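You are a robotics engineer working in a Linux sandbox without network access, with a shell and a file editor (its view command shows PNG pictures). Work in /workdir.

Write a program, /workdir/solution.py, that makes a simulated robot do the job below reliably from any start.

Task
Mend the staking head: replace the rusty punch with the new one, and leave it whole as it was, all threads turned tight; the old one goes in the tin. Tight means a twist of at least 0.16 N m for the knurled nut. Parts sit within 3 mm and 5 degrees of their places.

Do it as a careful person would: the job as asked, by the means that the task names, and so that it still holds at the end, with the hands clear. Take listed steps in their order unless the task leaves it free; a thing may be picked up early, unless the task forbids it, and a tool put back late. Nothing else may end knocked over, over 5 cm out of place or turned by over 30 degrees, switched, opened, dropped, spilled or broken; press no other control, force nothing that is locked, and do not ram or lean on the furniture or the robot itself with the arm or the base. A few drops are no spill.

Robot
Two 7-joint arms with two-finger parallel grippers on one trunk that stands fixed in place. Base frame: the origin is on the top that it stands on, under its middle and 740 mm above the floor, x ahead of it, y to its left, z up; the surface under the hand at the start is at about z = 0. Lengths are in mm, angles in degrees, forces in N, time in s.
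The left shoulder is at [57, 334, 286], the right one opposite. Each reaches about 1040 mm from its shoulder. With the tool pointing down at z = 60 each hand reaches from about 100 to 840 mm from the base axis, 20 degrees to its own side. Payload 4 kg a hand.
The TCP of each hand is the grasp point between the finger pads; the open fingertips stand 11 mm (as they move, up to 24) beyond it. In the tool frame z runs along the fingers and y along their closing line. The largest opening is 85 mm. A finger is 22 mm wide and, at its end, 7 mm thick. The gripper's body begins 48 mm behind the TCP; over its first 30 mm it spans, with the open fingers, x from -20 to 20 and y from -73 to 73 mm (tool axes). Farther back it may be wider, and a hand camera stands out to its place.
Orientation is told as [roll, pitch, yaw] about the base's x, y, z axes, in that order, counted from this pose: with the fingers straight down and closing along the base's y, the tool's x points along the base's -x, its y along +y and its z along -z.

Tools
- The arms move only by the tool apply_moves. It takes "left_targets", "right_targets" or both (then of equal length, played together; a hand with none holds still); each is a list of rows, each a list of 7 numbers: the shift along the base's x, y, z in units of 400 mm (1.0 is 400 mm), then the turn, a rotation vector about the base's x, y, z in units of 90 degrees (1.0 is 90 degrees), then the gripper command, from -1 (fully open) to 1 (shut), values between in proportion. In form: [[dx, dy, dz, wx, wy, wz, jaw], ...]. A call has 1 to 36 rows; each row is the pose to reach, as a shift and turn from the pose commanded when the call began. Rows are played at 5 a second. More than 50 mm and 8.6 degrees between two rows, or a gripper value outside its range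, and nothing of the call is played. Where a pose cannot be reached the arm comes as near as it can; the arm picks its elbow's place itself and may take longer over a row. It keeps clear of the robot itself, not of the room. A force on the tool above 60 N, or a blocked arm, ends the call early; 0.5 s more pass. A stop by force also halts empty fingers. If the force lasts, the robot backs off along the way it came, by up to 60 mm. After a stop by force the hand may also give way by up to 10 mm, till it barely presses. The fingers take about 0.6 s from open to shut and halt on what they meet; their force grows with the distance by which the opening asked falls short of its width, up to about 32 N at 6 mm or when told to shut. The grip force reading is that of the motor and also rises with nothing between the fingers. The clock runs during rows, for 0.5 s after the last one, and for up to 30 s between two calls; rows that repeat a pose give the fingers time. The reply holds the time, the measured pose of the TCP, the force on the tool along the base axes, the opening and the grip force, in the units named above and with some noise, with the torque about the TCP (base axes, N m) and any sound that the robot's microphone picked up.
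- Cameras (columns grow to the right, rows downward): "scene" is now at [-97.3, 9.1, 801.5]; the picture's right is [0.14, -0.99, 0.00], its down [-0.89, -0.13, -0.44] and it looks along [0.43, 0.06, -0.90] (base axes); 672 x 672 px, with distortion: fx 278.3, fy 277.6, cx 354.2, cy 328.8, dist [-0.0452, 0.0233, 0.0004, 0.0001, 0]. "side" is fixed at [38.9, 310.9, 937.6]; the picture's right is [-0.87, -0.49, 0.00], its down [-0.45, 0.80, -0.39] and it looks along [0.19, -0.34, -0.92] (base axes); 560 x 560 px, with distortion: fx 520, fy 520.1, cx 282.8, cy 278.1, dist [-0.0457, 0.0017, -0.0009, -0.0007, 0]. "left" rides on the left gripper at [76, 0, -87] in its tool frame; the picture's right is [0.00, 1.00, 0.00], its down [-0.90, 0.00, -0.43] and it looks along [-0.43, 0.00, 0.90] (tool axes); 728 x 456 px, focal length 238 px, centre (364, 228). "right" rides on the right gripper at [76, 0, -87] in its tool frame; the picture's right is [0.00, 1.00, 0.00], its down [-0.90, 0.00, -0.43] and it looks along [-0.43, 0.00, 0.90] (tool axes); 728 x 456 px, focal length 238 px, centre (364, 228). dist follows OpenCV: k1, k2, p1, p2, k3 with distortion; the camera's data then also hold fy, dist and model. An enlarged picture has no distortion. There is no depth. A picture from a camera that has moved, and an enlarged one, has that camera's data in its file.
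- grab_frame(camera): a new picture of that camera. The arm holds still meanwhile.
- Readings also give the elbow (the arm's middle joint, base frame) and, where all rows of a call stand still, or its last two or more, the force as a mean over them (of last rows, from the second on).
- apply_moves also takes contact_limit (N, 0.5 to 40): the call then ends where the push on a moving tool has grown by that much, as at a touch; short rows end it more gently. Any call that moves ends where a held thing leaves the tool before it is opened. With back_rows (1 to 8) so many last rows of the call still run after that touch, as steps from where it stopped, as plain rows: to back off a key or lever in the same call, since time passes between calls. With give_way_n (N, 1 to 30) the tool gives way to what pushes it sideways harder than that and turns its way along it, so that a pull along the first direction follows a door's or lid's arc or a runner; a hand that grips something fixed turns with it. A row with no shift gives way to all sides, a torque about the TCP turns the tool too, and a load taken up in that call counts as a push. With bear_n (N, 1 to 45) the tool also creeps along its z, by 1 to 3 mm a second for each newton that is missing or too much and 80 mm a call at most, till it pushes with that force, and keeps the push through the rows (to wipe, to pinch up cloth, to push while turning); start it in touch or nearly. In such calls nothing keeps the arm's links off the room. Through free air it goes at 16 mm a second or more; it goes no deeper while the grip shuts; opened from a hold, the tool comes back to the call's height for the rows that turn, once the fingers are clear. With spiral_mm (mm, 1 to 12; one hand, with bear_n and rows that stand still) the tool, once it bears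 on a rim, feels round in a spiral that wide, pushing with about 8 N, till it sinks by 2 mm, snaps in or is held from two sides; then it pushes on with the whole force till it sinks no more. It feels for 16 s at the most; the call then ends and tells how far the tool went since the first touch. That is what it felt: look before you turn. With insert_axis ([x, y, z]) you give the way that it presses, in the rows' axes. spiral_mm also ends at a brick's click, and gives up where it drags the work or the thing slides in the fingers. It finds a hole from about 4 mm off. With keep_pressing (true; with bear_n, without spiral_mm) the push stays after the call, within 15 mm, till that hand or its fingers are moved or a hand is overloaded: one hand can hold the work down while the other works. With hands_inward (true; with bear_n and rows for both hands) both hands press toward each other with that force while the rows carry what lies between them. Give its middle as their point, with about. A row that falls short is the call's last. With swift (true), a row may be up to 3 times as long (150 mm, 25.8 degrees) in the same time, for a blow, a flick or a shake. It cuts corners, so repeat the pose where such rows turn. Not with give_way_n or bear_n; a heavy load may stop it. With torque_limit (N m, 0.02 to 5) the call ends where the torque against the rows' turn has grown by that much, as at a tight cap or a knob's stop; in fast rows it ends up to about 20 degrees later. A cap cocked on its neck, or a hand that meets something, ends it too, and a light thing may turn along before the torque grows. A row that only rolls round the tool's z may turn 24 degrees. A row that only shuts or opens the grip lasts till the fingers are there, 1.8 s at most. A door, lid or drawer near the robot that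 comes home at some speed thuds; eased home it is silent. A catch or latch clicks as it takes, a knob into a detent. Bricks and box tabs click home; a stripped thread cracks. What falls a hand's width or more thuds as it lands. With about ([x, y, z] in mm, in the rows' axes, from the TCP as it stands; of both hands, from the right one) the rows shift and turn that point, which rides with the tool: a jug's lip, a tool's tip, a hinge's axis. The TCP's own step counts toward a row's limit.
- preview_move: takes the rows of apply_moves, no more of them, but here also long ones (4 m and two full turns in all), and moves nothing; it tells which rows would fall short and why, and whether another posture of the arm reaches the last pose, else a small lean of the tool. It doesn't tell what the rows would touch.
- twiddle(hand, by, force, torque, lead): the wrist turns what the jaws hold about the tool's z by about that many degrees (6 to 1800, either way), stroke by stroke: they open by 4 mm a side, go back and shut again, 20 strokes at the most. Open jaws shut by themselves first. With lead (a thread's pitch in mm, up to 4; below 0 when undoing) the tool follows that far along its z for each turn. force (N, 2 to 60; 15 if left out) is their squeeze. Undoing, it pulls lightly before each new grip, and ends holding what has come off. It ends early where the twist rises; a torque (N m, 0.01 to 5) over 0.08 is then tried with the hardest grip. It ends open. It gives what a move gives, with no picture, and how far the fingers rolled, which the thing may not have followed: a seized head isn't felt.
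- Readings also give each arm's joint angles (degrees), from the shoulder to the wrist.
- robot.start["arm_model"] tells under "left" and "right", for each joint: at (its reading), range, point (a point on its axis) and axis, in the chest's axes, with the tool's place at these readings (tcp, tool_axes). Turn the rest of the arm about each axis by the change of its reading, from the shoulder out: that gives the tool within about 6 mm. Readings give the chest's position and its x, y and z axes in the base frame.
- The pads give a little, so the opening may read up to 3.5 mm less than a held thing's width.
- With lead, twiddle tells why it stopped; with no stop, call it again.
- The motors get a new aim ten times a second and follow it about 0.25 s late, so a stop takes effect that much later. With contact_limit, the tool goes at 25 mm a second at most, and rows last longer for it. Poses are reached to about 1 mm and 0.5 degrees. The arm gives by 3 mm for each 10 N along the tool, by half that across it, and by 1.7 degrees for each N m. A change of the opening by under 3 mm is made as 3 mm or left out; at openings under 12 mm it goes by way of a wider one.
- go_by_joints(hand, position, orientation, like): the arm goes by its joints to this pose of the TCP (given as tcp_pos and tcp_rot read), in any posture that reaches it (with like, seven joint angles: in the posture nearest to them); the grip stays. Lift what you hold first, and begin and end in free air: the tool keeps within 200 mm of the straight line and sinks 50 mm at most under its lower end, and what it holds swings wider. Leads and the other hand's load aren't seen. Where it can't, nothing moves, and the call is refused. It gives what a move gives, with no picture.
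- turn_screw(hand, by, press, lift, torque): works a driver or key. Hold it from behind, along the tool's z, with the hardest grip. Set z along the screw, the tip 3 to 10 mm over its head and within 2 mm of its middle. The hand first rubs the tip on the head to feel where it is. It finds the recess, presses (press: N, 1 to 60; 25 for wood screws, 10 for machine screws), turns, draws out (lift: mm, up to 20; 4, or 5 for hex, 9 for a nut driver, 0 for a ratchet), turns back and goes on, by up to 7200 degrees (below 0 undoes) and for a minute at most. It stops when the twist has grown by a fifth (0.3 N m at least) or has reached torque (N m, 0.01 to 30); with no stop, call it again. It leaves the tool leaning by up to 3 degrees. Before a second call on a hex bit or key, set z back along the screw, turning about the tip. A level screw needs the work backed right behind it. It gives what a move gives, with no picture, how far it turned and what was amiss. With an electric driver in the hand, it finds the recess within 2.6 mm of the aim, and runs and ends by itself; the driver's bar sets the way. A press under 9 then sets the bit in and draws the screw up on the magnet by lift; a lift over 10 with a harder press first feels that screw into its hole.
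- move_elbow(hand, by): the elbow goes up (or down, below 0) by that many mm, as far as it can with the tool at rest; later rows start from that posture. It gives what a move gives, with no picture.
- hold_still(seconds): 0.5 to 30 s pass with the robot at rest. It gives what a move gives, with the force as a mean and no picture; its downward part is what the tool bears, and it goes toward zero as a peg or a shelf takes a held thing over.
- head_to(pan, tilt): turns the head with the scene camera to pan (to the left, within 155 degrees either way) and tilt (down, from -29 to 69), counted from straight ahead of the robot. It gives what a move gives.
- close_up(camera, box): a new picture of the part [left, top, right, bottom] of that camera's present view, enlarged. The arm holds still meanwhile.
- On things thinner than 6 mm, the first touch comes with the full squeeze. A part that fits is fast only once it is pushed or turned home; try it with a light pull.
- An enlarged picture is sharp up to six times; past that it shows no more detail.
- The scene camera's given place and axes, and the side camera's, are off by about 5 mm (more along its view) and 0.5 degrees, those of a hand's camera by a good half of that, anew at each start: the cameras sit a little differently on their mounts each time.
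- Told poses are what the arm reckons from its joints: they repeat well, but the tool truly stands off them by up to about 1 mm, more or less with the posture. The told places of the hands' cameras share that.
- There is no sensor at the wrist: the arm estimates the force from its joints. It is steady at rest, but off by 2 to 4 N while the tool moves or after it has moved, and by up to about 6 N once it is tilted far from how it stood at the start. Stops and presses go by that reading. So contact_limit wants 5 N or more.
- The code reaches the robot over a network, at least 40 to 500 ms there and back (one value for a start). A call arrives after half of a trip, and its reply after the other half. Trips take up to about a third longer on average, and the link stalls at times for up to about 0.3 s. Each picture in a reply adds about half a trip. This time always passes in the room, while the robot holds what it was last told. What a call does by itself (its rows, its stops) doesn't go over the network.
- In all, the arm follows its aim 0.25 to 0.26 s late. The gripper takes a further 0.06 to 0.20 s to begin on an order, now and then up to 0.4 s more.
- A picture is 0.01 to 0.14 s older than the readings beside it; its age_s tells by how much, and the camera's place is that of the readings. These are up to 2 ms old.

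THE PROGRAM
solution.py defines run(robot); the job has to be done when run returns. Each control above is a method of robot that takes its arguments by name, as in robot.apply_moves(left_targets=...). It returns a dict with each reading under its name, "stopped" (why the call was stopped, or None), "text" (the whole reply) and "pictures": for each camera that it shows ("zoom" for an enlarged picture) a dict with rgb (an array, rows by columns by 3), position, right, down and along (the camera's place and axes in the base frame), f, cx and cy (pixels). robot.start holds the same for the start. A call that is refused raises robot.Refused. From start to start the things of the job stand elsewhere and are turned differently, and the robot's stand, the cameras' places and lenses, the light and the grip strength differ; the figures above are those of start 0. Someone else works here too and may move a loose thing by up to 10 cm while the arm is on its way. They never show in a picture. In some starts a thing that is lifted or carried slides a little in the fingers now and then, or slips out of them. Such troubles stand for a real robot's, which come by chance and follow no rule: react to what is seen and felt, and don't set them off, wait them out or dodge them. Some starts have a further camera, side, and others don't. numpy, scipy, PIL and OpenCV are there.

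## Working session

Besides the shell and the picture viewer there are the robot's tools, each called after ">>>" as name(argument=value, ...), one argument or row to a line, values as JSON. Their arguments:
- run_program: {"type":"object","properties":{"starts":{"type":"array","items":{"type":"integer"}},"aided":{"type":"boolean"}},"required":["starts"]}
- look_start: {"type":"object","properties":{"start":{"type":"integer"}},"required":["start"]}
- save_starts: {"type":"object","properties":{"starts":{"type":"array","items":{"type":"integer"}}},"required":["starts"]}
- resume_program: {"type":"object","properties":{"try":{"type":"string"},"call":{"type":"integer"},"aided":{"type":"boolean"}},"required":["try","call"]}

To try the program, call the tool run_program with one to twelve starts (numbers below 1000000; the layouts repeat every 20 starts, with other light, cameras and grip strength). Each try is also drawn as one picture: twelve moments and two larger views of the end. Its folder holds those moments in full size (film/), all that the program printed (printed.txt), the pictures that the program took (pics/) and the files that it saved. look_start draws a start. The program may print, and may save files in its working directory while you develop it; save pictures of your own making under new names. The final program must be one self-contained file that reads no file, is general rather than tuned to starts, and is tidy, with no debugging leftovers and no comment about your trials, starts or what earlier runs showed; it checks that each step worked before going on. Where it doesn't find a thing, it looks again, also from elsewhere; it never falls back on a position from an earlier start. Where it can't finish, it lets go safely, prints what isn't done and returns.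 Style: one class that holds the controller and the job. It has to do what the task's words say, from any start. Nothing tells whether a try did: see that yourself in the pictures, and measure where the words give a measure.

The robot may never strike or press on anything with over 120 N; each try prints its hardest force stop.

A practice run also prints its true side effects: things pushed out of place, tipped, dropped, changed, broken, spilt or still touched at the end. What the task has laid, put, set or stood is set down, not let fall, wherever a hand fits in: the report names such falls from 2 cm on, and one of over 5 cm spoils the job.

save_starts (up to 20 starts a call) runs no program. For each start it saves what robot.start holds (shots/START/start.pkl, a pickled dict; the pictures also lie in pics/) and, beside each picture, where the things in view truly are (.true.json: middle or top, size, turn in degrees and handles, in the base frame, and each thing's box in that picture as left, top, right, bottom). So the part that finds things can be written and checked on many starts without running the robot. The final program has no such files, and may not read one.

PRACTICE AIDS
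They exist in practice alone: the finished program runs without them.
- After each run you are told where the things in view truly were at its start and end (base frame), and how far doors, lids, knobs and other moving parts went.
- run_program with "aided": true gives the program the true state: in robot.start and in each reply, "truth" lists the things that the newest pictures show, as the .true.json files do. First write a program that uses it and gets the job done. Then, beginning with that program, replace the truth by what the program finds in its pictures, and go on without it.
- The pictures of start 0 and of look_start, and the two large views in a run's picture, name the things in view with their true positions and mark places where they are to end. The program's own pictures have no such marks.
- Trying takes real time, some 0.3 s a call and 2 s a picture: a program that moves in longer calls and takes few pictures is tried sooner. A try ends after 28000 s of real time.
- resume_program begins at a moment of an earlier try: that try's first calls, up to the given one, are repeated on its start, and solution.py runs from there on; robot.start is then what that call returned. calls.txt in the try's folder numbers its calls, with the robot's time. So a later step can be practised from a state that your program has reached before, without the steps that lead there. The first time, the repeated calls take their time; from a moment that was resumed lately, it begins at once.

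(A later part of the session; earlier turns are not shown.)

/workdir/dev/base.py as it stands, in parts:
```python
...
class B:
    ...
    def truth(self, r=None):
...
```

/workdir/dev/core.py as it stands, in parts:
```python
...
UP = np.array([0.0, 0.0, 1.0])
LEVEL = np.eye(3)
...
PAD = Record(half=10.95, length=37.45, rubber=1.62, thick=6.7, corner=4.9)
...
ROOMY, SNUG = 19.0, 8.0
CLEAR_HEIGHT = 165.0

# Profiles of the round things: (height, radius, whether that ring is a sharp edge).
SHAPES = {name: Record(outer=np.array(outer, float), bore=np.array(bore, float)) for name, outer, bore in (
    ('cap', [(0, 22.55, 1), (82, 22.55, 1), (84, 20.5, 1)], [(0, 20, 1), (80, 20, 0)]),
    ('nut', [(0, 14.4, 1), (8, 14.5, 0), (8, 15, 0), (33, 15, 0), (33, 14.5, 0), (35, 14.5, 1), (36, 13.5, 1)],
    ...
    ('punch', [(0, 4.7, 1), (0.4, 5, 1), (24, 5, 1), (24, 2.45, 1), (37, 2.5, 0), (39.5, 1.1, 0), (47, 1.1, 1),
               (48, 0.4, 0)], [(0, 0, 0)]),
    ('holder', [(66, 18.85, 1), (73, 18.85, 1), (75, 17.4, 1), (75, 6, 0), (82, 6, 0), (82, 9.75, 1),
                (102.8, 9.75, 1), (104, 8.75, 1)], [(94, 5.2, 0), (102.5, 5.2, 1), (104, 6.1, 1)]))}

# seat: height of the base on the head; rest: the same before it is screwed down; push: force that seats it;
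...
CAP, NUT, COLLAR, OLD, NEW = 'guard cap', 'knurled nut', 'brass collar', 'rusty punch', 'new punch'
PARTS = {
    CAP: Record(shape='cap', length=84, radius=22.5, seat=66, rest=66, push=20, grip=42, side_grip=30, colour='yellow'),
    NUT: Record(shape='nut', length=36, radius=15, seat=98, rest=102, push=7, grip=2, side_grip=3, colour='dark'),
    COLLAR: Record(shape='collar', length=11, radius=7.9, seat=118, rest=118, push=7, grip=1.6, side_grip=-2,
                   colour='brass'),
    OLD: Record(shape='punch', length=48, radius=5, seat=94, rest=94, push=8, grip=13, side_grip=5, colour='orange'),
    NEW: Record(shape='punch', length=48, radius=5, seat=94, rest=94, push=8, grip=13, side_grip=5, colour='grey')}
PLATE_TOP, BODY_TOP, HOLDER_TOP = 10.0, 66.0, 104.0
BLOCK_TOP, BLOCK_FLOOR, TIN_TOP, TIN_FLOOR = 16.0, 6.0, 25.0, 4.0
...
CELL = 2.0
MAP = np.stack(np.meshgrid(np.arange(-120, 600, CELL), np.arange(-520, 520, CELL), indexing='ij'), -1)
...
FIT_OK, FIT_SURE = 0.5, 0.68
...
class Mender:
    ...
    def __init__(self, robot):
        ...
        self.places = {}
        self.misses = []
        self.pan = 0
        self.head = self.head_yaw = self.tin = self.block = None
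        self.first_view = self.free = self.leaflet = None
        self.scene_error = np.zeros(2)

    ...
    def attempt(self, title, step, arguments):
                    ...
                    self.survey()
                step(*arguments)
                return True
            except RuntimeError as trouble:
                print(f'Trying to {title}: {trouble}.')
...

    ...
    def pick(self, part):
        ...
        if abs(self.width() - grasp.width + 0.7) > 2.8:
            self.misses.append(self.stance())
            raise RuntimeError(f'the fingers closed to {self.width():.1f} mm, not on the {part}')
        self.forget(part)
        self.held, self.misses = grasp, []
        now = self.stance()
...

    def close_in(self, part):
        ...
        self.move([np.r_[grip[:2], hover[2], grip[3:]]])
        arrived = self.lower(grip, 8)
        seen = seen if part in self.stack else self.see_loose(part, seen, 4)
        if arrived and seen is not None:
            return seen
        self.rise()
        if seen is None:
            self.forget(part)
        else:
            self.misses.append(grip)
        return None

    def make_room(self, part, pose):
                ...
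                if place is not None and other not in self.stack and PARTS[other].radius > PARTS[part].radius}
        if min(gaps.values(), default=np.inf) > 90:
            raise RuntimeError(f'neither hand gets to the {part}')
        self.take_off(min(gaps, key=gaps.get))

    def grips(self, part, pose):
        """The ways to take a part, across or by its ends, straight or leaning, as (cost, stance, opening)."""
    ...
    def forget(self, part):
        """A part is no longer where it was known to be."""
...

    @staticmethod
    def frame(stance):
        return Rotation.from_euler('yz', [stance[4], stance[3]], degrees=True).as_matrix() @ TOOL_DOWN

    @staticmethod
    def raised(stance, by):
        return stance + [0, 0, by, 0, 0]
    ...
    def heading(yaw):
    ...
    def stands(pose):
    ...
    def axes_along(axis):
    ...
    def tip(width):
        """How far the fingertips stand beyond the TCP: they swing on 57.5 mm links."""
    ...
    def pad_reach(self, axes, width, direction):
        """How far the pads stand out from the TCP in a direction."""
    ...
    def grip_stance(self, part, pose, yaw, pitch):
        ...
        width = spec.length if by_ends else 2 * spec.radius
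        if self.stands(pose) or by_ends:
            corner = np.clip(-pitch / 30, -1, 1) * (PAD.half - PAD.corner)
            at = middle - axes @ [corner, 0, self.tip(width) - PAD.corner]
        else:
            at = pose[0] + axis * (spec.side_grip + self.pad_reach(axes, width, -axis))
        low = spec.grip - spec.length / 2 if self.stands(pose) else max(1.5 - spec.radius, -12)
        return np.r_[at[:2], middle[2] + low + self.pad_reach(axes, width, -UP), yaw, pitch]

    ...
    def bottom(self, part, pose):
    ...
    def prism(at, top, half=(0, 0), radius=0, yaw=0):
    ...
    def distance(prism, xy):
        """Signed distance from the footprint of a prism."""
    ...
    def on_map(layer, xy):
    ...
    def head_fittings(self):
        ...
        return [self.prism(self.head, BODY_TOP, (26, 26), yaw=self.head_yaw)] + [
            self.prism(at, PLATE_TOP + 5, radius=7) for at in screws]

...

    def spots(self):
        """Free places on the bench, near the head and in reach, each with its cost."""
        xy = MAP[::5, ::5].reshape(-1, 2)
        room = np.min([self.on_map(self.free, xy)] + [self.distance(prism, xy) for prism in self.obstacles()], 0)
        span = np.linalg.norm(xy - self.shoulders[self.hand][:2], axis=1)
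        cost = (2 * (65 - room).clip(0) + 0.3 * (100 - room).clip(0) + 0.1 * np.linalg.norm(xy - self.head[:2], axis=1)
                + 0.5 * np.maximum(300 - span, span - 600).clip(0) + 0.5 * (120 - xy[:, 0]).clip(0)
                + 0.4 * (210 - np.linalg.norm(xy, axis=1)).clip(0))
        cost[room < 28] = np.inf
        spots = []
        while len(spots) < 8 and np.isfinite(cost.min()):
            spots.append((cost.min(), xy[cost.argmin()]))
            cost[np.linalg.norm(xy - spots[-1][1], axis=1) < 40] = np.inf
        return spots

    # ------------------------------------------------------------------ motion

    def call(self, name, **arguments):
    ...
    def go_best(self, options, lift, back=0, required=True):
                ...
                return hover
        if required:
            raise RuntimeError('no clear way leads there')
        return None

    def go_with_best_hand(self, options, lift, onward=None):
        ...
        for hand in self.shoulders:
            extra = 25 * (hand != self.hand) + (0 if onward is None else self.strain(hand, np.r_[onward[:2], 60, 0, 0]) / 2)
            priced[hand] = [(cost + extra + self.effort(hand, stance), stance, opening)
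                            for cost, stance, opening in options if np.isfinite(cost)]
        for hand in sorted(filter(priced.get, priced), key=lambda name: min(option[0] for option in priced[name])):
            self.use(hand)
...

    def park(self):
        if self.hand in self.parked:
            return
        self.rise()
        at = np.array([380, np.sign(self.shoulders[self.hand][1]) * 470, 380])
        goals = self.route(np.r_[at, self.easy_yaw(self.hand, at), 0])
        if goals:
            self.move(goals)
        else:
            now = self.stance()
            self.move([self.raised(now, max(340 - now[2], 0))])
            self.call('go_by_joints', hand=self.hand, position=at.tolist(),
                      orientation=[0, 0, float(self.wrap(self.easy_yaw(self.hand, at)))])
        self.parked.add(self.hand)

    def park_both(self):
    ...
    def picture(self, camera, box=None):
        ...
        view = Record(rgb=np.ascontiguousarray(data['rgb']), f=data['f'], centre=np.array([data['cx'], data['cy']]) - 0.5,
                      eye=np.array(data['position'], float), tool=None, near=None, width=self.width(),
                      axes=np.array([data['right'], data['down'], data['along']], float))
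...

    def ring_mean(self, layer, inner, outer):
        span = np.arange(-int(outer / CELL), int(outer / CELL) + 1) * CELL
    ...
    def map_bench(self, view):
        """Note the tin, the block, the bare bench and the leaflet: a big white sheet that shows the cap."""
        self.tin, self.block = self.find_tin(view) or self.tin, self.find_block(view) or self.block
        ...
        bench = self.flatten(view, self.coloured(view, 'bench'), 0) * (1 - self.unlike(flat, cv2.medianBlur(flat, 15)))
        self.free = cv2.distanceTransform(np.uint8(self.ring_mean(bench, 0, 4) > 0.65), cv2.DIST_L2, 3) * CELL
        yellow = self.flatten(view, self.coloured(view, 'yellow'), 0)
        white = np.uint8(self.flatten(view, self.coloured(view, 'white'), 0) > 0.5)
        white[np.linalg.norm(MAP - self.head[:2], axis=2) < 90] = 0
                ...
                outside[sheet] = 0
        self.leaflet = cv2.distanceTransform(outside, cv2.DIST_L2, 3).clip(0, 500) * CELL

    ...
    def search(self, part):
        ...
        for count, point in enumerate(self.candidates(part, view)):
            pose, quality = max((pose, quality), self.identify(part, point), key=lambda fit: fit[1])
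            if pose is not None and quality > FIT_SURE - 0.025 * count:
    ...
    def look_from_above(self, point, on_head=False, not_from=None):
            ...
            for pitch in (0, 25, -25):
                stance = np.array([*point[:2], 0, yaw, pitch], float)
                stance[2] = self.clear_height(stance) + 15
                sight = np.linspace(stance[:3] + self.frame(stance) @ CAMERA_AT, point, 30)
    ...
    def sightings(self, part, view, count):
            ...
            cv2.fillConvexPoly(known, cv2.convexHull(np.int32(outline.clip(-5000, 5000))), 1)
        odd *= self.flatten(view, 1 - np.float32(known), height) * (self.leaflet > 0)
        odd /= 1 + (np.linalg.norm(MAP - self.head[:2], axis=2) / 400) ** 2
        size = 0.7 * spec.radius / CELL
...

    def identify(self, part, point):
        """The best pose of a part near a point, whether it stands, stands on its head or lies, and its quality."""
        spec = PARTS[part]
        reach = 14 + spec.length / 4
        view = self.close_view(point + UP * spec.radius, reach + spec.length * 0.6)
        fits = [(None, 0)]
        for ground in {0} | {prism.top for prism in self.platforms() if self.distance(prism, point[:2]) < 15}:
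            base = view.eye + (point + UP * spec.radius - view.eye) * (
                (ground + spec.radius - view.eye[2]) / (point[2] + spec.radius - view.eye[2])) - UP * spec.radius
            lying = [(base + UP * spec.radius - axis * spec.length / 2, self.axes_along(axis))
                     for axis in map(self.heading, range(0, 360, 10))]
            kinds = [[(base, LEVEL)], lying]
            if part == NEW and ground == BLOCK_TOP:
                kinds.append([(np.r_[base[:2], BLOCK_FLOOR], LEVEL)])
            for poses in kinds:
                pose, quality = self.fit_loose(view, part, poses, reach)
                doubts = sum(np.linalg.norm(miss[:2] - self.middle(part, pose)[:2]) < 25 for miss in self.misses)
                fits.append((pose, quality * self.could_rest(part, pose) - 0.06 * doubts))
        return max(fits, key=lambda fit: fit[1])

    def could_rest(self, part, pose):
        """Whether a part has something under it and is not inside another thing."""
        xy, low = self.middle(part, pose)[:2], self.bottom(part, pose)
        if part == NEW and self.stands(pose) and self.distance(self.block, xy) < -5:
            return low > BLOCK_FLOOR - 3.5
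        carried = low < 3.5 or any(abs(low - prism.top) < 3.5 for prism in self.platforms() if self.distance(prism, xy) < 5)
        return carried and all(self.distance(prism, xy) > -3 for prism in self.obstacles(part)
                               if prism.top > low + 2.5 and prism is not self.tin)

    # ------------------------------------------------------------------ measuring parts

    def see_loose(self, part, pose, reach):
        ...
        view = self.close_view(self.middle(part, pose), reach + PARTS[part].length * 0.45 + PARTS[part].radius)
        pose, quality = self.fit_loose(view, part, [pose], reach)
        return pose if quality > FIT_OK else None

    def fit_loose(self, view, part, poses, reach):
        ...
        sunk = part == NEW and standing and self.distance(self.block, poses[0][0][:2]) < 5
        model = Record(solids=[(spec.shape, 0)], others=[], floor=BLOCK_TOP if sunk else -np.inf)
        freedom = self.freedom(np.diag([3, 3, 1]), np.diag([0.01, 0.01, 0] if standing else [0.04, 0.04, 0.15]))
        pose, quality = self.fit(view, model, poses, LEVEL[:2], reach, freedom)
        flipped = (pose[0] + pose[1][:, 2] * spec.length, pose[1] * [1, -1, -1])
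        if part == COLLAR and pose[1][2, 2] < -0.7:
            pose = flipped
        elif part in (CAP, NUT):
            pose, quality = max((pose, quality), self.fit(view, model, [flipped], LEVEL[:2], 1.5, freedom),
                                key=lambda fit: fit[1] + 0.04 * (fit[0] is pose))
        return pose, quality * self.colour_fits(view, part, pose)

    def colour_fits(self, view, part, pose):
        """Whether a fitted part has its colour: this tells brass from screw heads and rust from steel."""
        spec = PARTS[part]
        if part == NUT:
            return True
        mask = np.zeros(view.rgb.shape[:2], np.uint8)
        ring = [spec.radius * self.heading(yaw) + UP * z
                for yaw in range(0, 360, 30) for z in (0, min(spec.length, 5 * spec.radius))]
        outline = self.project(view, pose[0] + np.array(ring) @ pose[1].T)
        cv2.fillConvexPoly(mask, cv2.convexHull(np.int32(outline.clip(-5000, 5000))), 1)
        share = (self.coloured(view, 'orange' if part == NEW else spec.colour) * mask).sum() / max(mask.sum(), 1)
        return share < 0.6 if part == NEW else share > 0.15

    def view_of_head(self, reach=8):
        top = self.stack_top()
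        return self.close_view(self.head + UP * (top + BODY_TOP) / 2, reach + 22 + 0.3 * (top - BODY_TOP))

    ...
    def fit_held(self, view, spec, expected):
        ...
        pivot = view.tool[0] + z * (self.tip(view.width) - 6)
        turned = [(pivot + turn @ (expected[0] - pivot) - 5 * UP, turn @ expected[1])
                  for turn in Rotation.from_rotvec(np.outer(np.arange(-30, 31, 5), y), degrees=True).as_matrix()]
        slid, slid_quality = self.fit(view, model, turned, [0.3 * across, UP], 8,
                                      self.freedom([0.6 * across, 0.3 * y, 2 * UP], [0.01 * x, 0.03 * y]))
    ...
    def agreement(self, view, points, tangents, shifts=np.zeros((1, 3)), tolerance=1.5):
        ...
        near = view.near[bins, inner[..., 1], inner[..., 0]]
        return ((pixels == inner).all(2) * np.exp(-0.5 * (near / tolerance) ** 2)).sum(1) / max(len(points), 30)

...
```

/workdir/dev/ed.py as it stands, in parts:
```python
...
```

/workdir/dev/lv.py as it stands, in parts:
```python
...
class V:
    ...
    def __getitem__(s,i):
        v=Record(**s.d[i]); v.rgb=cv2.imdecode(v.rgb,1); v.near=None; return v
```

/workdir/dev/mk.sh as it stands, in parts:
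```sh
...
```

View /tmp/m.png

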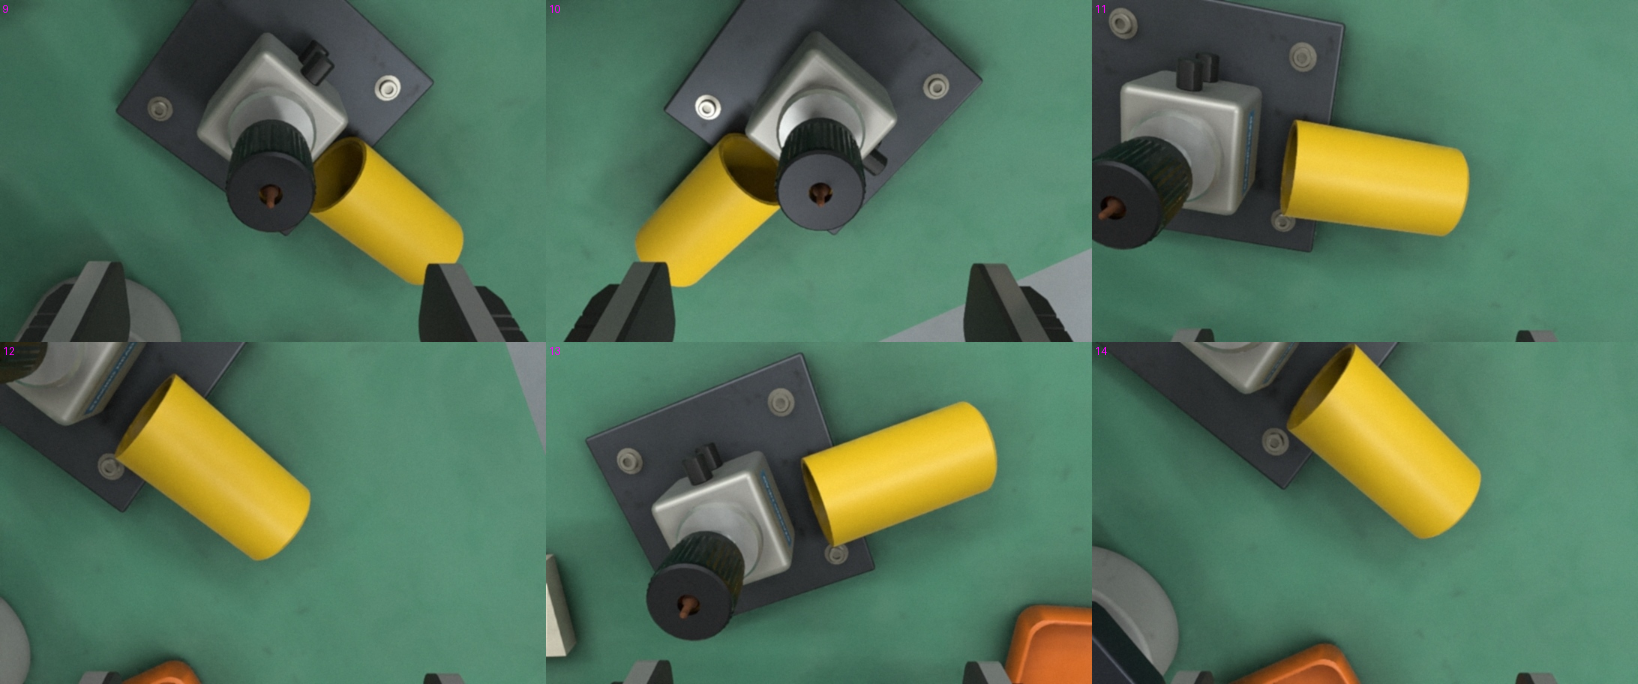

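```bash
cd /workdir/dev; cp core.py core_024.py; cat > e10.py <<'E'
from ed import *
rep([
("""               (48, 0.4, 0)], [(0, 0, 0)]),
""","""               (48, 0.4, 0)], [(0, 0, 0)]),
    ('glint', [(0, 4.7, 0), (0.4, 4, 1), (24, 4, 1), (24, 2, 0), (37, 2, 0), (39.5, 0.9, 0), (47, 0.9, 1), (48, 0.4, 0)],
     [(0, 0, 0)]),
"""),
("# Profiles of the round things: (height, radius, whether that ring is a sharp edge).\n",
 "# Profiles of the round things: (height, radius, whether that ring is a sharp edge).\n# The glint is what shows of a lying steel punch, whose flanks mirror the bench.\n"),
("PLATE_TOP, BODY_TOP, HOLDER_TOP = 10.0,","PLATE_TOP, BODY_TOP, HOLDER_TOP = 14.0,"),
("self.prism(at, PLATE_TOP + 5, radius=7)","self.prism(at, PLATE_TOP + 3, radius=7)"),
("CLEAR_HEIGHT = 165.0\n","CLEAR_HEIGHT = 165.0\nPARK_AT = (380.0, 470.0, 380.0)\nPARK_JOINTS = (-23.0, 5.0, 0.0, 88.0, 0.0, 88.0, 0.0)\n"),
("""        self.misses = []
        self.pan = 0""","""        self.misses = []
        self.stuck = None
        self.pan = 0"""),
("self.first_view = self.free = self.leaflet = None","self.first_view = self.free = self.inside = self.leaflet = None"),
("""                step(*arguments)
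                return True""","""                step(*arguments)
                self.stuck = None
                return True"""),
("""            self.misses.append(self.stance())
            raise RuntimeError(f'the fingers closed""","""            self.misses.append(self.stance())
            if not on_head:
                self.forget(part)
            raise RuntimeError(f'the fingers closed"""),
("""        arrived = self.lower(grip, 8)
        seen = seen if part in self.stack else self.see_loose(part, seen, 4)
        if arrived and seen is not None:
            return seen
        self.rise()
        if seen is None:
            self.forget(part)
        else:
            self.misses.append(grip)
        return None
""","""        if self.lower(grip, 8):
            return seen if part in self.stack else self.see_loose(part, seen, 8) or seen
        self.rise()
        self.misses.append(grip)
        return None
"""),
("""        if min(gaps.values(), default=np.inf) > 90:
            raise""","""        if min(gaps.values(), default=np.inf) > 90:
            if part not in self.stack:
                self.misses.append(np.r_[self.middle(part, pose), 0, 0])
                self.forget(part)
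            raise"""),
("""        if self.stands(pose) or by_ends:
            corner = np.clip(-pitch / 30, -1, 1) * (PAD.half - PAD.corner)
            at = middle - axes @ [corner, 0, self.tip(width) - PAD.corner]
        else:
            at = pose[0] + axis * (spec.side_grip + self.pad_reach(axes, width, -axis))
""","""        if self.stands(pose) or by_ends:
            corner = np.clip(-pitch / 30, -1, 1) * (PAD.half - PAD.corner)
            at = np.r_[(middle - axes @ [corner, 0, self.tip(width) - PAD.corner])[:2], middle[2]]
        else:
            at = pose[0] + axis * (spec.side_grip + self.pad_reach(axes, width, -axis))
"""),
("return np.r_[at[:2], middle[2] + low + self.pad_reach(axes, width, -UP), yaw, pitch]","return np.r_[at + UP * (low + self.pad_reach(axes, width, -UP)), yaw, pitch]"),
("""        if required:
            raise RuntimeError('no clear way leads there')""","""        if required:
            self.stuck = self.hand
            raise RuntimeError('no clear way leads there')"""),
("""            extra = 25 * (hand != self.hand) + (0 if onward is None else self.strain(hand, np.r_[onward[:2], 60, 0, 0]) / 2)
""","""            extra = 25 * (hand != self.hand)
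            if onward is not None:
                extra += self.strain(hand, np.r_[onward[:2], 60, 0, 0]) / 2 + 400 * (hand == self.stuck)
"""),
("eye=np.array(data['position'], float), tool=None, near=None, width=self.width(),","eye=np.array(data['position'], float), tool=None, near=None, enough=30, width=self.width(),"),
(".sum(1) / max(len(points), 30)",".sum(1) / max(len(points), view.enough)"),
("""        yellow = self.flatten(view, self.coloured(view, 'yellow'), 0)
""","""        outline = cv2.convexHull(cv2.findNonZero(np.uint8(self.free > 12)))
        self.inside = self.depth_in(np.pad(cv2.fillConvexPoly(np.zeros(bench.shape), outline, 1)[1:-1, 1:-1], 1)) + 12
        yellow = self.flatten(view, self.coloured(view, 'yellow'), 0)
"""),
("self.free = cv2.distanceTransform(np.uint8(self.ring_mean(bench, 0, 4) > 0.65), cv2.DIST_L2, 3) * CELL","self.free = self.depth_in(self.ring_mean(bench, 0, 4) > 0.65)"),
("self.leaflet = cv2.distanceTransform(outside, cv2.DIST_L2, 3).clip(0, 500) * CELL","self.leaflet = self.depth_in(outside)"),
("""    def ring_mean(self""","""    @staticmethod
    def depth_in(region):
        \"\"\"For each cell of a region on the map, the distance to its border.\"\"\"
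        return cv2.distanceTransform(np.uint8(region), cv2.DIST_L2, 3).clip(0, 500) * CELL

    def ring_mean(self"""),
('"""Note the tin, the block, the bare bench and the leaflet: a big white sheet that shows the cap."""','"""Note the tin, the block, the bare bench, its outline and the leaflet: a big white sheet that shows the cap."""'),
("stance = np.array([*point[:2], 0, yaw, pitch], float)\n                stance[2] = self.clear","stance = np.array([max(point[0], 80), point[1], 0, yaw, pitch], float)\n                stance[2] = self.clear"),
("* (self.leaflet > 0)\n","* (self.leaflet > 0) * (self.inside > 12) * (MAP[..., 0] > 0)\n"),
("""        pose, quality = self.fit_loose(view, part, [pose], reach)
        return pose if quality > FIT_OK else None""","""        seen, quality = self.fit_loose(view, part, [pose], reach)
        as_expected = np.linalg.norm(self.middle(part, seen) - self.middle(part, pose)) < 2.5
        return seen if quality > FIT_OK - 0.1 * as_expected else None"""),
("model = Record(solids=[(spec.shape, 0)], others=[], floor=BLOCK_TOP if sunk else -np.inf)","shape = 'glint' if part == NEW and not standing else spec.shape\n        model = Record(solids=[(shape, 0)], others=[], floor=BLOCK_TOP if sunk else -np.inf)"),
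])
method('spots','''
    def spots(self):
        """Free places on the bench, well off its edges, near the head and in reach, each with its cost."""
        xy = MAP[::5, ::5].reshape(-1, 2)
        room = np.min([self.on_map(self.free, xy)] + [self.distance(prism, xy) for prism in self.obstacles()], 0)
        span = np.linalg.norm(xy - self.shoulders[self.hand][:2], axis=1)
        way = np.linalg.norm(xy - self.head[:2], axis=1)
        wants = ((2, 65 - room), (0.3, 100 - room), (0.5, 150 - self.on_map(self.inside, xy)), (0.1, way), (0.5, way - 300),
                 (0.5, 300 - span), (0.5, span - 600), (0.5, 120 - xy[:, 0]), (0.4, 210 - np.linalg.norm(xy, axis=1)))
        cost = sum(weight * lack.clip(0) for weight, lack in wants)
        cost[(room < 28) | (xy[:, 0] < 50)] = np.inf
        spots = []
        while len(spots) < 8 and np.isfinite(cost.min()):
            spots.append((cost.min(), xy[cost.argmin()]))
            cost[np.linalg.norm(xy - spots[-1][1], axis=1) < 40] = np.inf
        return spots
''')
method('park','''
    def park(self):
        """Take the hand to its own side, with the elbow out of the other arm's way."""
        if self.hand in self.parked:
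            return
        self.rise()
        side = np.sign(self.shoulders[self.hand][1])
        at, joints = np.multiply(PARK_AT, [1, side, 1]), np.multiply(PARK_JOINTS, [side, 1, 1, 1, 1, 1, 1])
        yaw = float(self.easy_yaw(self.hand, at))
        goals = self.route(np.r_[at, yaw, 0])
        self.move(goals or [self.raised(self.stance(), max(340 - self.stance()[2], 0))])
        if not goals or np.abs(self.readings[f'{self.hand}_joint angles'] - joints).max() > 40:
            self.call('go_by_joints', hand=self.hand, position=at.tolist(), orientation=[0, 0, yaw], like=joints.tolist())
        self.parked.add(self.hand)
''')
method('identify','''
    def identify(self, part, point):
        """The best pose of a part near a point, whether it stands, lies or leans on something, and its quality."""
        spec = PARTS[part]
        reach = 14 + spec.length / 4
        view = self.close_view(point + UP * spec.radius, reach + spec.length * 0.6)
        view.enough = 130
        ray = (point + UP * spec.radius - view.eye) / (point[2] + spec.radius - view.eye[2])

        def lying(height, slopes):
            middle = view.eye + ray * (height + spec.radius - view.eye[2])
            axes = [self.axes_along(self.heading(yaw) + UP * slope) for yaw in range(0, 360, 10) for slope in slopes]
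            return [(middle - axis[:, 2] * spec.length / 2, axis) for axis in axes]

        kinds = []
        for ground in {0} | {prism.top for prism in self.platforms() if self.distance(prism, point[:2]) < 15}:
            base = view.eye + ray * (ground + spec.radius - view.eye[2]) - UP * spec.radius
            kinds += [[(base, LEVEL)], lying(ground, [0])]
            if part == NEW and ground == BLOCK_TOP:
                kinds.append([(np.r_[base[:2], BLOCK_FLOOR], LEVEL)])
        if part != COLLAR and any(abs(self.distance(prism, point[:2])) < spec.length / 2 for prism in self.platforms()):
            slope = 1.25 * PLATE_TOP / spec.length
            kinds.append(lying(0.6 * PLATE_TOP, [-slope, slope]))
        fits = []
        for poses in kinds:
            pose, quality = self.fit_loose(view, part, poses, reach)
            contrast = self.share(view, part, pose, spec.colour) - self.share(view, part, pose, spec.colour, 2.2)
            doubts = sum(np.linalg.norm(miss[:2] - self.middle(part, pose)[:2]) < 25 for miss in self.misses)
            fits.append((pose, quality * self.could_rest(part, pose) + 0.3 * (contrast - 0.3) - 0.06 * doubts))
        return max(fits, key=lambda fit: fit[1])
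''')
method('colour_fits','''
    def colour_fits(self, view, part, pose):
        """Whether a fitted part has its colour: this tells brass from screw heads and rust from steel."""
        if part == NEW:
            return self.share(view, part, pose, 'orange') < 0.6
        return part == NUT or self.share(view, part, pose, PARTS[part].colour) > 0.15

    def share(self, view, part, pose, colour, scale=1):
        """How much of a part's thick end has a colour, with its girth scaled."""
        spec, mask = PARTS[part], np.zeros(view.rgb.shape[:2], np.uint8)
        ring = [scale * spec.radius * self.heading(yaw) + UP * z
                for yaw in range(0, 360, 30) for z in (0, min(spec.length, 5 * spec.radius))]
        outline = self.project(view, pose[0] + np.array(ring) @ pose[1].T)
        cv2.fillConvexPoly(mask, cv2.convexHull(np.int32(outline.clip(-5000, 5000))), 1)
        return (self.coloured(view, colour) * mask).sum() / max(mask.sum(), 1)
''')
E
python3 e10.py && python3 -c "import core"; sed -i 's/v.near=None; return v/v.near=None; v.enough=30; return v/' lv.py; cat t11.py
```

```text
from st import *
ims=[]
for r in sys.argv[1:]:
    m=state(states(r)[0]); v=m.first_view
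    m.pan=0; m.misses=[]; m.map_bench(v)
    im=m.flatten(v,v.rgb,0).copy(); im[m.free==0]=(im[m.free==0]*0.5+[127,0,127]).astype(np.uint8); im=show(im)
    for part in (CAP,NUT,COLLAR):
        c,s=m.spots()[0]; m.stack.remove(part); m.places[part]=(np.r_[s,0],LEVEL); cv2.circle(im,px(s),int(PARTS[part].radius/2),(255,255,0),-1); cv2.putText(im,'%d'%c,px(s+[-15,-20]),0,0.35,(255,255,255))
    ims.append(im)
mont(ims,3,labels=sys.argv[1:])
```

```bash
cd /workdir/dev; python3 - <<'E'
from ed import *
method('could_rest','''
    def could_rest(self, part, pose):
        """Whether a part has something under it and is not inside another thing."""
        middle, low = self.middle(part, pose), self.bottom(part, pose)
        if part == NEW and self.stands(pose) and self.distance(self.block, middle[:2]) < -5:
            return low > BLOCK_FLOOR - 3.5
        tops = [prism.top for prism in self.platforms() if self.distance(prism, middle[:2]) < 5]
        return (low < 3.5 or any(abs(low - top) < 3.5 for top in tops)) and all(
            self.distance(prism, middle[:2]) > 0.6 * PARTS[part].radius * (prism.top > middle[2]) - 5
            for prism in self.obstacles(part) if prism.top > low + 3.5 and prism is not self.tin)
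''')
E
cat > idt.py <<'E'
# offline: rerun identify on logged views
from lv import *
import re
for run in sys.argv[1:]:
    vs=V(run); L=open(f'/workdir/runs/{run}/dev.log').read().split('\n'); part=None; todo={}; st=None
    for l in L:
        if '=====' in l:
            n=int(l.split()[0]); st=f'{run}/state_{n}.pkl'
        if ' SEARCH ' in l: part=l.split(' SEARCH ')[1]
        if ' n 36 ' in l: todo.setdefault(int(l.split(' fit v')[1].split()[0]),(part,st))
    done=[]; res=[]
    for k,(part,st) in todo.items():
        v=vs[k-1]; m=state(st); m.misses=[]; spec=PARTS[part]
        if part in m.stack: m.stack.remove(part)
        p=v.fits[0]['poses'][0][0]
        if any(np.linalg.norm(p-a)<8 and np.linalg.norm(v.eye-b)<25 and part==c for a,b,c in done) or sum(c==part for a,b,c in done)>=16: continue
        done.append((p,v.eye,part)); m.close_view=lambda *a: v
        pose,q=m.identify(part,p); t=v.truth.get(part,{}).get('centre',[0,0,-999])
        res.append((part,k,q,np.linalg.norm(m.middle(part,pose)-t),np.linalg.norm(p[:2]-t[:2])))
    for part in {r[0] for r in res}:
        print(run,part,'TRUE',['v%d %.2f e%.0f'%r[1:4] for r in res if r[0]==part and r[3]<8],'MISSED',['v%d %.2f e%.0f'%r[1:4] for r in res if r[0]==part and r[3]>=8 and r[4]<22],'FALSE',['v%d %.2f'%r[1:3] for r in sorted(res,key=lambda r:-r[2]) if r[0]==part and r[3]>=8 and r[4]>=22][:4],flush=True)
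E
ulimit -v 2500000; timeout 560 python3 idt.py 024_start31 024_start39 024_start21 024_start25 024_start29 024_start22 024_start23 024_start20 024_start24 024_start27 024_start36 024_start37
```

```text
024_start31 guard cap TRUE ['v11 0.91 e1', 'v13 0.90 e1', 'v14 0.93 e1'] MISSED [] FALSE ['v12 0.65']
024_start39 rusty punch TRUE ['v27 0.64 e8', 'v33 0.80 e1'] MISSED ['v20 0.52 e20'] FALSE ['v32 0.47', 'v31 0.36', 'v28 -0.09', 'v29 -0.09']
024_start21 new punch TRUE ['v38 0.65 e1', 'v39 0.59 e2', 'v52 0.58 e3', 'v53 0.65 e3', 'v57 0.66 e1'] MISSED [] FALSE ['v43 0.45', 'v42 0.42', 'v59 0.41', 'v47 0.41']
024_start21 guard cap TRUE ['v11 0.74 e1'] MISSED [] FALSE []
024_start21 brass collar TRUE ['v109 0.94 e1'] MISSED [] FALSE []
024_start25 new punch TRUE ['v36 0.51 e1', 'v37 0.55 e0', 'v85 0.64 e1'] MISSED [] FALSE ['v82 0.37', 'v39 0.27', 'v42 0.26', 'v40 0.25']
024_start25 guard cap TRUE ['v11 0.85 e1'] MISSED [] FALSE []
024_start29 new punch TRUE ['v52 0.75 e1', 'v53 0.69 e1', 'v59 0.50 e2', 'v85 0.54 e1'] MISSED [] FALSE ['v90 0.54', 'v89 0.48', 'v86 0.41', 'v84 0.39']
024_start29 brass collar TRUE ['v31 0.81 e1'] MISSED [] FALSE []
024_start29 guard cap TRUE ['v11 1.00 e2'] MISSED [] FALSE []
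024_start29 knurled nut TRUE ['v21 0.87 e1'] MISSED [] FALSE []
024_start22 rusty punch TRUE [] MISSED [] FALSE ['v28 0.42', 'v35 0.42', 'v40 0.42', 'v31 0.42']
024_start23 rusty punch TRUE ['v23 0.85 e1'] MISSED [] FALSE []
024_start23 knurled nut TRUE [] MISSED [] FALSE ['v127 0.62', 'v86 0.55', 'v83 0.52', 'v105 0.52']
024_start23 new punch TRUE ['v36 0.57 e1', 'v39 0.63 e1'] MISSED [] FALSE ['v37 0.34', 'v38 0.23']
024_start23 brass collar TRUE ['v63 0.91 e1'] MISSED [] FALSE []
024_start20 knurled nut TRUE ['v59 0.82 e3'] MISSED [] FALSE []
024_start20 guard cap TRUE ['v14 0.85 e1'] MISSED [] FALSE []
024_start20 brass collar TRUE ['v42 0.94 e1'] MISSED [] FALSE []
024_start24 rusty punch TRUE ['v37 0.87 e1'] MISSED [] FALSE []
024_start24 knurled nut TRUE ['v17 0.84 e1'] MISSED [] FALSE []
024_start24 brass collar TRUE ['v27 0.88 e1'] MISSED [] FALSE []
024_start27 guard cap TRUE ['v11 0.92 e0'] MISSED [] FALSE []
024_start27 brass collar TRUE ['v24 0.94 e0', 'v50 0.95 e0', 'v57 0.96 e0'] MISSED [] FALSE []
024_start36 knurled nut TRUE ['v56 0.85 e2', 'v67 0.89 e3'] MISSED [] FALSE []
024_start36 guard cap TRUE ['v11 0.90 e2'] MISSED [] FALSE []
024_start36 brass collar TRUE ['v43 0.91 e1'] MISSED [] FALSE []
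024_start37 rusty punch TRUE ['v45 0.80 e1'] MISSED [] FALSE []
024_start37 knurled nut TRUE ['v14 0.81 e2'] MISSED [] FALSE []
```

```bash
cd /workdir/dev; cat > idd.py <<'E'
from lv import *
run,st,part=sys.argv[1:4]; part=[p for p in PARTS if part in p][0]; vs=V(run); ims=[]
for k in map(int,sys.argv[4:]):
    v=vs[k-1]; m=state(f'{run}/state_{st}.pkl'); m.misses=[]
    if part in m.stack: m.stack.remove(part)
    m.close_view=lambda *a: v; fl=m.fit_loose
    def f(view,part,poses,reach):
        pose,q=fl(view,part,poses,reach); c=PARTS[part].colour
        print(k,len(poses),np.round(m.middle(part,pose),1),pose[1][:,2].round(2),'q %.2f'%q,m.could_rest(part,pose),'%.2f %.2f'%(m.share(view,part,pose,c),m.share(view,part,pose,c,2.2))); return pose,q
    m.fit_loose=f; pose,q=m.identify(part,v.fits[0]['poses'][0][0]); print(v.truth[part]['centre'])
    im=v.rgb.copy()
    for u in m.project(v,m.model_edges(v,Record(solids=[(PARTS[part].shape,0)],others=[],floor=-99),pose)[0]): cv2.circle(im,tuple(np.int32(u)),1,(255,0,255),-1)
    ims.append(cv2.resize(im,(546,342)))
mont(ims,3)
E
ls ../runs/024_start39/*.pkl ../runs/024_start29/*.pkl | tr '\n' ' '; python3 idd.py 024_start39 $(ls ../runs/024_start39/state_* | sed 's/.*state_//; s/.pkl//' | sort -n | tail -2 | head -1) rusty 20 27; python3 idd.py 024_start29 233 new 90 89 59
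```

```text
../runs/024_start29/state_147.pkl ../runs/024_start29/state_21.pkl ../runs/024_start29/state_214.pkl ../runs/024_start29/state_233.pkl ../runs/024_start29/state_487.pkl ../runs/024_start29/state_71.pkl ../runs/024_start29/views.pkl ../runs/024_start39/state_170.pkl ../runs/024_start39/state_23.pkl ../runs/024_start39/state_40.pkl ../runs/024_start39/state_78.pkl ../runs/024_start39/state_95.pkl ../runs/024_start39/views.pkl 20 1 [208.6  65.9  24. ] [-0.   -0.01  1.  ] q 0.48 True 0.94 0.50
20 36 [213.3  66.2   4.3] [ 0.99  0.17 -0.03] q 0.42 True 0.81 0.41
20 1 [209.1  65.9  28. ] [-0. -0.  1.] q 0.46 False 0.93 0.51
20 36 [214.5  66.2   9. ] [ 0.99  0.17 -0.  ] q 0.41 False 0.79 0.41
20 72 [213.8  65.4  13.5] [0.94 0.03 0.34] q 0.41 True 0.87 0.41
[213.0, 67.0, 5.0]
27 1 [226.7  82.   23.9] [-0.  0.  1.] q 0.35 False 1.00 0.72
27 36 [213.4  67.5   5.2] [0.99 0.16 0.02] q 0.48 True 0.89 0.64
27 1 [227.1  82.8  27.9] [-0.  0.  1.] q 0.33 True 0.99 0.72
27 36 [214.3  67.    9.2] [ 1.   -0.01  0.01] q 0.48 False 0.83 0.66
27 72 [213.2  68.   12.8] [0.93 0.16 0.33] q 0.64 True 0.88 0.60
[213.0, 67.0, 5.0]
90 1 [ 140.6 -238.3   24.1] [-0.  0.  1.] q 0.22 True 0.41 0.42
90 36 [ 138.  -227.5    5.3] [ 0.02 -1.    0.  ] q 0.60 True 0.44 0.47
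90 1 [ 150.3 -218.5   40. ] [0. 0. 1.] q 0.16 False 0.08 0.23
90 36 [ 142.7 -216.6   21.2] [ 0.02 -1.    0.  ] q 0.64 True 0.44 0.47
90 1 [ 148.1 -223.7   30. ] [ 0. -0.  1.] q 0.20 False 0.05 0.20
90 72 [ 140.4 -225.    13.4] [0.14 0.93 0.35] q 0.62 True 0.48 0.47
[53.0, -46.0, 5.0]
89 1 [ 118.2 -213.6   24.2] [0. 0. 1.] q 0.29 False 0.89 0.96
89 36 [ 138.  -212.3    5. ] [ 0.03 -1.   -0.  ] q 0.56 False 0.47 0.49
89 1 [ 124.2 -204.3   39.7] [-0. -0.  1.] q 0.20 True 0.91 0.97
89 36 [ 142.4 -214.3   21.5] [-0.01  1.    0.01] q 0.57 True 0.47 0.47
89 1 [ 120.5 -210.1   30. ] [0. 0. 1.] q 0.27 True 0.90 0.97
89 72 [ 140.6 -210.3   13.6] [0.14 0.93 0.35] q 0.57 True 0.47 0.48
[53.0, -46.0, 5.0]
59 1 [ 83.9 -51.9  24.1] [-0. -0.  1.] q 0.18 True 0.22 0.31
59 36 [ 54.3 -45.    5. ] [-0.86  0.51  0.01] q 0.51 True 0.60 0.34
[53.0, -46.0, 5.0]
```

View /tmp/m.png

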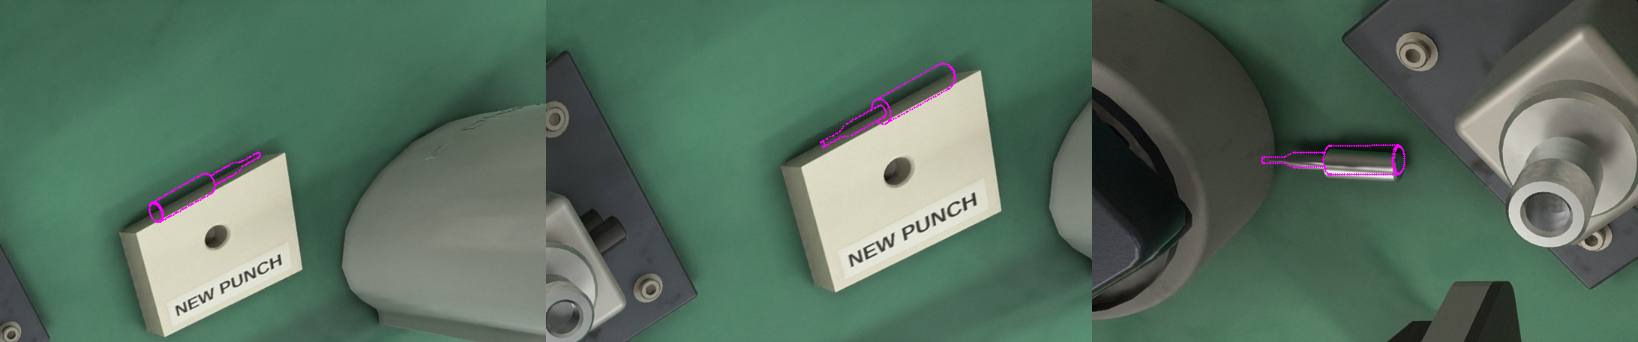

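```bash
cd /workdir/dev; python3 - <<'E'
from ed import *
rep([
("""        pose, quality = self.fit(view, model, poses, LEVEL[:2], reach, freedom)
        flipped""","""        pose, quality = self.fit(view, model, poses, LEVEL[:2], reach, freedom)
        if not standing:
            turned = self.turned(pose, self.middle(part, pose), UP, range(-6, 7, 3))
            pose, quality = self.fit(view, model, turned, LEVEL[:2], 2.5, freedom)
        flipped"""),
("""        turned = [(pivot + turn @ (expected[0] - pivot) - 5 * UP, turn @ expected[1])
                  for turn in Rotation.from_rotvec(np.outer(np.arange(-30, 31, 5), y), degrees=True).as_matrix()]
""","""        turned = self.turned((expected[0] - 5 * UP, expected[1]), pivot - 5 * UP, y, range(-30, 31, 5))
"""),
("""    @staticmethod
    def tip(width):""","""    @staticmethod
    def turned(pose, pivot, axis, angles):
        return [(pivot + turn @ (pose[0] - pivot), turn @ pose[1])
                for turn in Rotation.from_rotvec(np.outer(angles, axis), degrees=True).as_matrix()]

    @staticmethod
    def tip(width):"""),
])
method('could_rest','''
    def could_rest(self, part, pose):
        """Whether a part has something under it and is not inside another thing."""
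        spec, middle, low, rise = PARTS[part], self.middle(part, pose), self.bottom(part, pose), pose[1][2, 2]
        if part == NEW and self.stands(pose) and self.distance(self.block, middle[:2]) < -5:
            return low > BLOCK_FLOOR - 3.5
        if 0.14 < abs(rise) < 0.7:
            upper_end = middle + np.sign(rise) * pose[1][:, 2] * spec.length / 2
            return low < 5 and any(self.distance(prism, upper_end[:2]) < 3 < self.distance(prism, middle[:2]) + 6
                                   for prism in self.platforms())
        tops = [prism.top for prism in self.platforms() if self.distance(prism, middle[:2]) < 5]
        return (low < 3.5 or any(abs(low - top) < 3.5 for top in tops)) and all(
            self.distance(prism, middle[:2]) > 0.6 * spec.radius * (prism.top > middle[2]) - 5
            for prism in self.obstacles(part) if prism.top > low + 3.5 and prism is not self.tin)
''')
E
ulimit -v 2500000; timeout 560 python3 idt.py 024_start31 024_start39 024_start21 024_start25 024_start29 024_start23 | grep -v collar; python3 t11.py 024_start29 024_start23 024_start22 024_start31 024_start25 024_start37
```

```text
024_start31 guard cap TRUE ['v11 0.92 e2', 'v13 0.90 e1', 'v14 0.94 e1'] MISSED [] FALSE ['v12 0.69']
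024_start39 rusty punch TRUE ['v20 0.77 e1', 'v27 0.71 e1', 'v33 0.80 e1'] MISSED [] FALSE ['v32 0.46', 'v31 0.38', 'v28 -0.09', 'v29 -0.09']
024_start21 guard cap TRUE ['v11 0.83 e1'] MISSED [] FALSE []
024_start21 new punch TRUE ['v38 0.68 e1', 'v39 0.69 e1', 'v52 0.78 e2', 'v53 0.82 e2', 'v57 0.67 e1'] MISSED [] FALSE ['v47 0.48', 'v43 0.43', 'v45 0.43', 'v59 0.43']
024_start25 guard cap TRUE ['v11 0.86 e1'] MISSED [] FALSE []
024_start25 new punch TRUE ['v36 0.68 e0', 'v37 0.68 e1', 'v85 0.68 e1'] MISSED [] FALSE ['v82 0.37', 'v39 0.31', 'v40 0.29', 'v42 0.26']
024_start29 guard cap TRUE ['v11 1.01 e2'] MISSED [] FALSE []
024_start29 new punch TRUE ['v52 0.75 e1', 'v53 0.69 e1', 'v59 0.67 e1', 'v85 0.65 e2'] MISSED [] FALSE ['v90 0.55', 'v89 0.46', 'v86 0.42', 'v58 0.42']
024_start29 knurled nut TRUE ['v21 0.88 e2'] MISSED [] FALSE []
024_start23 rusty punch TRUE ['v23 0.85 e1'] MISSED [] FALSE []
024_start23 new punch TRUE ['v36 0.58 e3', 'v39 0.64 e1'] MISSED [] FALSE ['v37 0.34', 'v38 0.24']
024_start23 knurled nut TRUE [] MISSED [] FALSE ['v86 0.60', 'v105 0.56', 'v83 0.52', 'v101 0.49']
```

View /tmp/m.png

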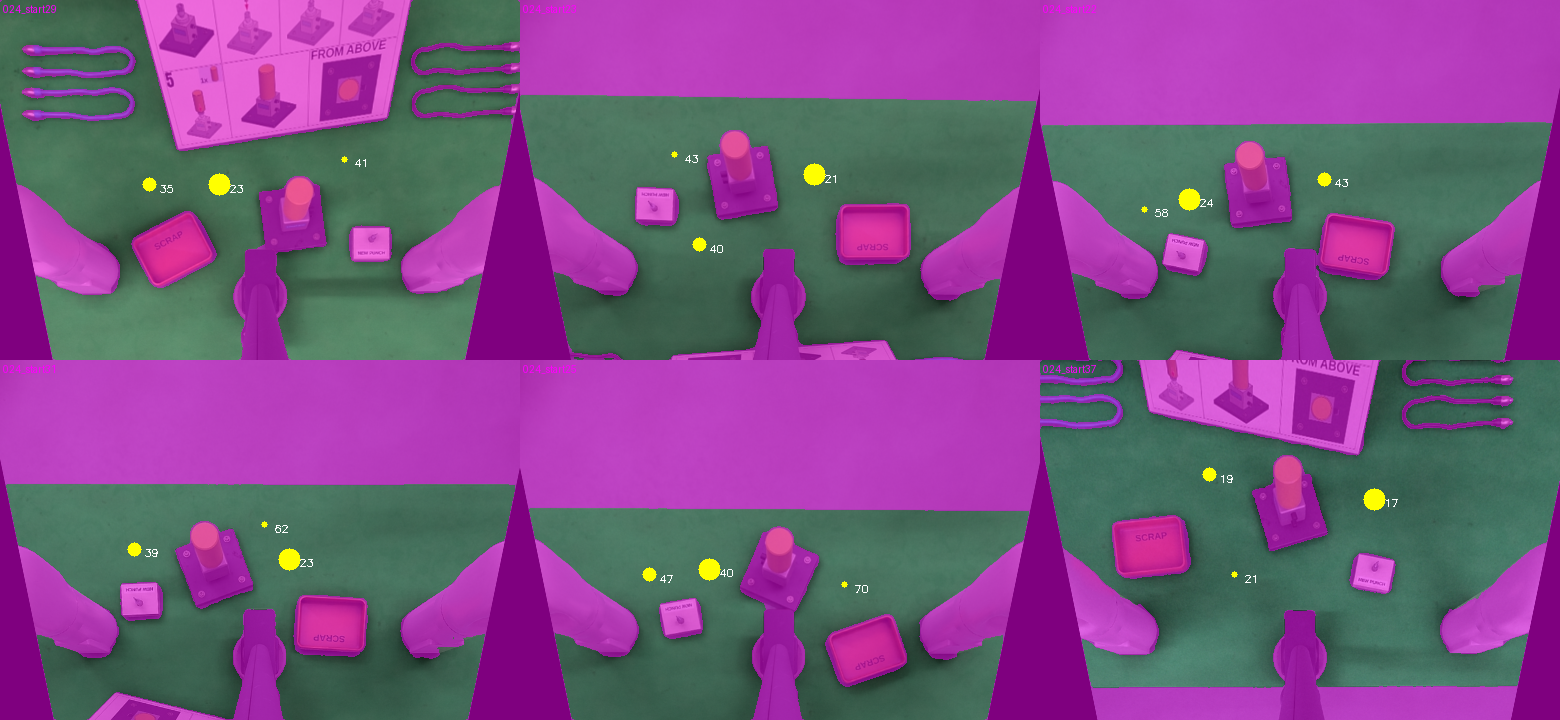

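```bash
cd /workdir; python3 - <<'E'
import glob,re
for f in sorted(glob.glob('runs/0*/dev.log')):
    L=open(f).read().split('\n'); step=None; trouble=False
    for i,l in enumerate(L):
        if '=====' in l: step=l.split('=====')[1]; trouble=False
        if 'RAISED' in l or 'INJECT' in l: trouble=True
        if ' SEARCH ' in l and not trouble:
            trouble=True; nxt=[x for x in L[i:] if ' found ' in x][:1]; prev=[x for x in L[:i] if 'apply_moves' in x][-1]
            print(f.split('/')[1],step,'|',prev.split('apply_moves')[1][:24],'->',nxt[0].split('found')[1][:70] if nxt else '')
E
cat > dev/f_move.py <<'E'
class F(Dev):
    def run(self):
        self.rng = np.random.default_rng(int(abs(sum(self.robot.start['left_tcp_pos']) * 1000 + self.robot.start['pictures']['left']['rgb'].sum())))
        self.when = self.rng.choice(['take off the ' + NUT, 'take off the ' + COLLAR, 'fit the ' + COLLAR, 'fit the ' + CAP, 'put the'])
        super().run()
    def shift(self, at):
        while True:
            d = self.rng.uniform(25, 98) * self.heading(self.rng.uniform(0, 360))
            if np.linalg.norm(at[:2] + d[:2]) > 150 and at[0] + d[0] > 70: return d
    def attempt(self, title, step, arguments):
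        if title.startswith('put the'):
            d = self.shift(self.tin.at); self.tin.at = self.tin.at + d[:2]; print('BELIEF tin', d.round())
        if title == 'fit the ' + NEW:
            d = self.shift(self.block.at); self.block.at = self.block.at + d[:2]; self.places[NEW] = (self.places[NEW][0] + d, LEVEL); print('BELIEF block', d.round())
        if title.startswith(self.when):
            d = self.shift(self.head); self.head = self.head + d; print('BELIEF head', title, d.round())
            for p in self.stack:
                if self.places.get(p): self.places[p] = (self.places[p][0] + d, LEVEL)
        return super().attempt(title, step, arguments)
DEV = F
E
sh dev/mk.sh f_move.py
```

```text
020_start18  fit the knurled nut |  [328.5, 47.2, 189.8, 10 ->  [392.8  79.8  19.3] [0. 0. 1.] ([394.0, 79.0, 18.0], -48.0, 0)
020_start3  fit the guard cap |  [260.6, -50.1, 189.1, - ->  [185.3 -33.6  42.4] [-0. -0.  1.] ([185.0, -34.0, 42.0], 102.0, 0)
020_start6  fit the brass collar |  [128.9, 109.2, 189.2, - ->  [62.4 57.2  6. ] [ 0.01 -0.    1.  ] ([63.0, 57.0, 6.0], -73.0, 0)
023_start8  fit the new punch |  [379.5, 470.1, 379.4, - ->  [331.4   3.4  33.9] [-0.  0.  1.] ([271.0, -3.0, 118.0], -104.0, 0)
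024_start27  fit the brass collar |  [299.9, -39.6, 84.1, 11 ->  [256.2 -86.8   6.1] [0. 0. 1.] ([256.0, -87.0, 6.0], -143.0, 0)
024_start29  take off the brass collar |  [383.5, -470.6, 384.0,  ->  [ 559.3 -396.8    6.2] [0. 0. 1.] ([559.0, -396.0, 6.0], 101.0, 180)
```

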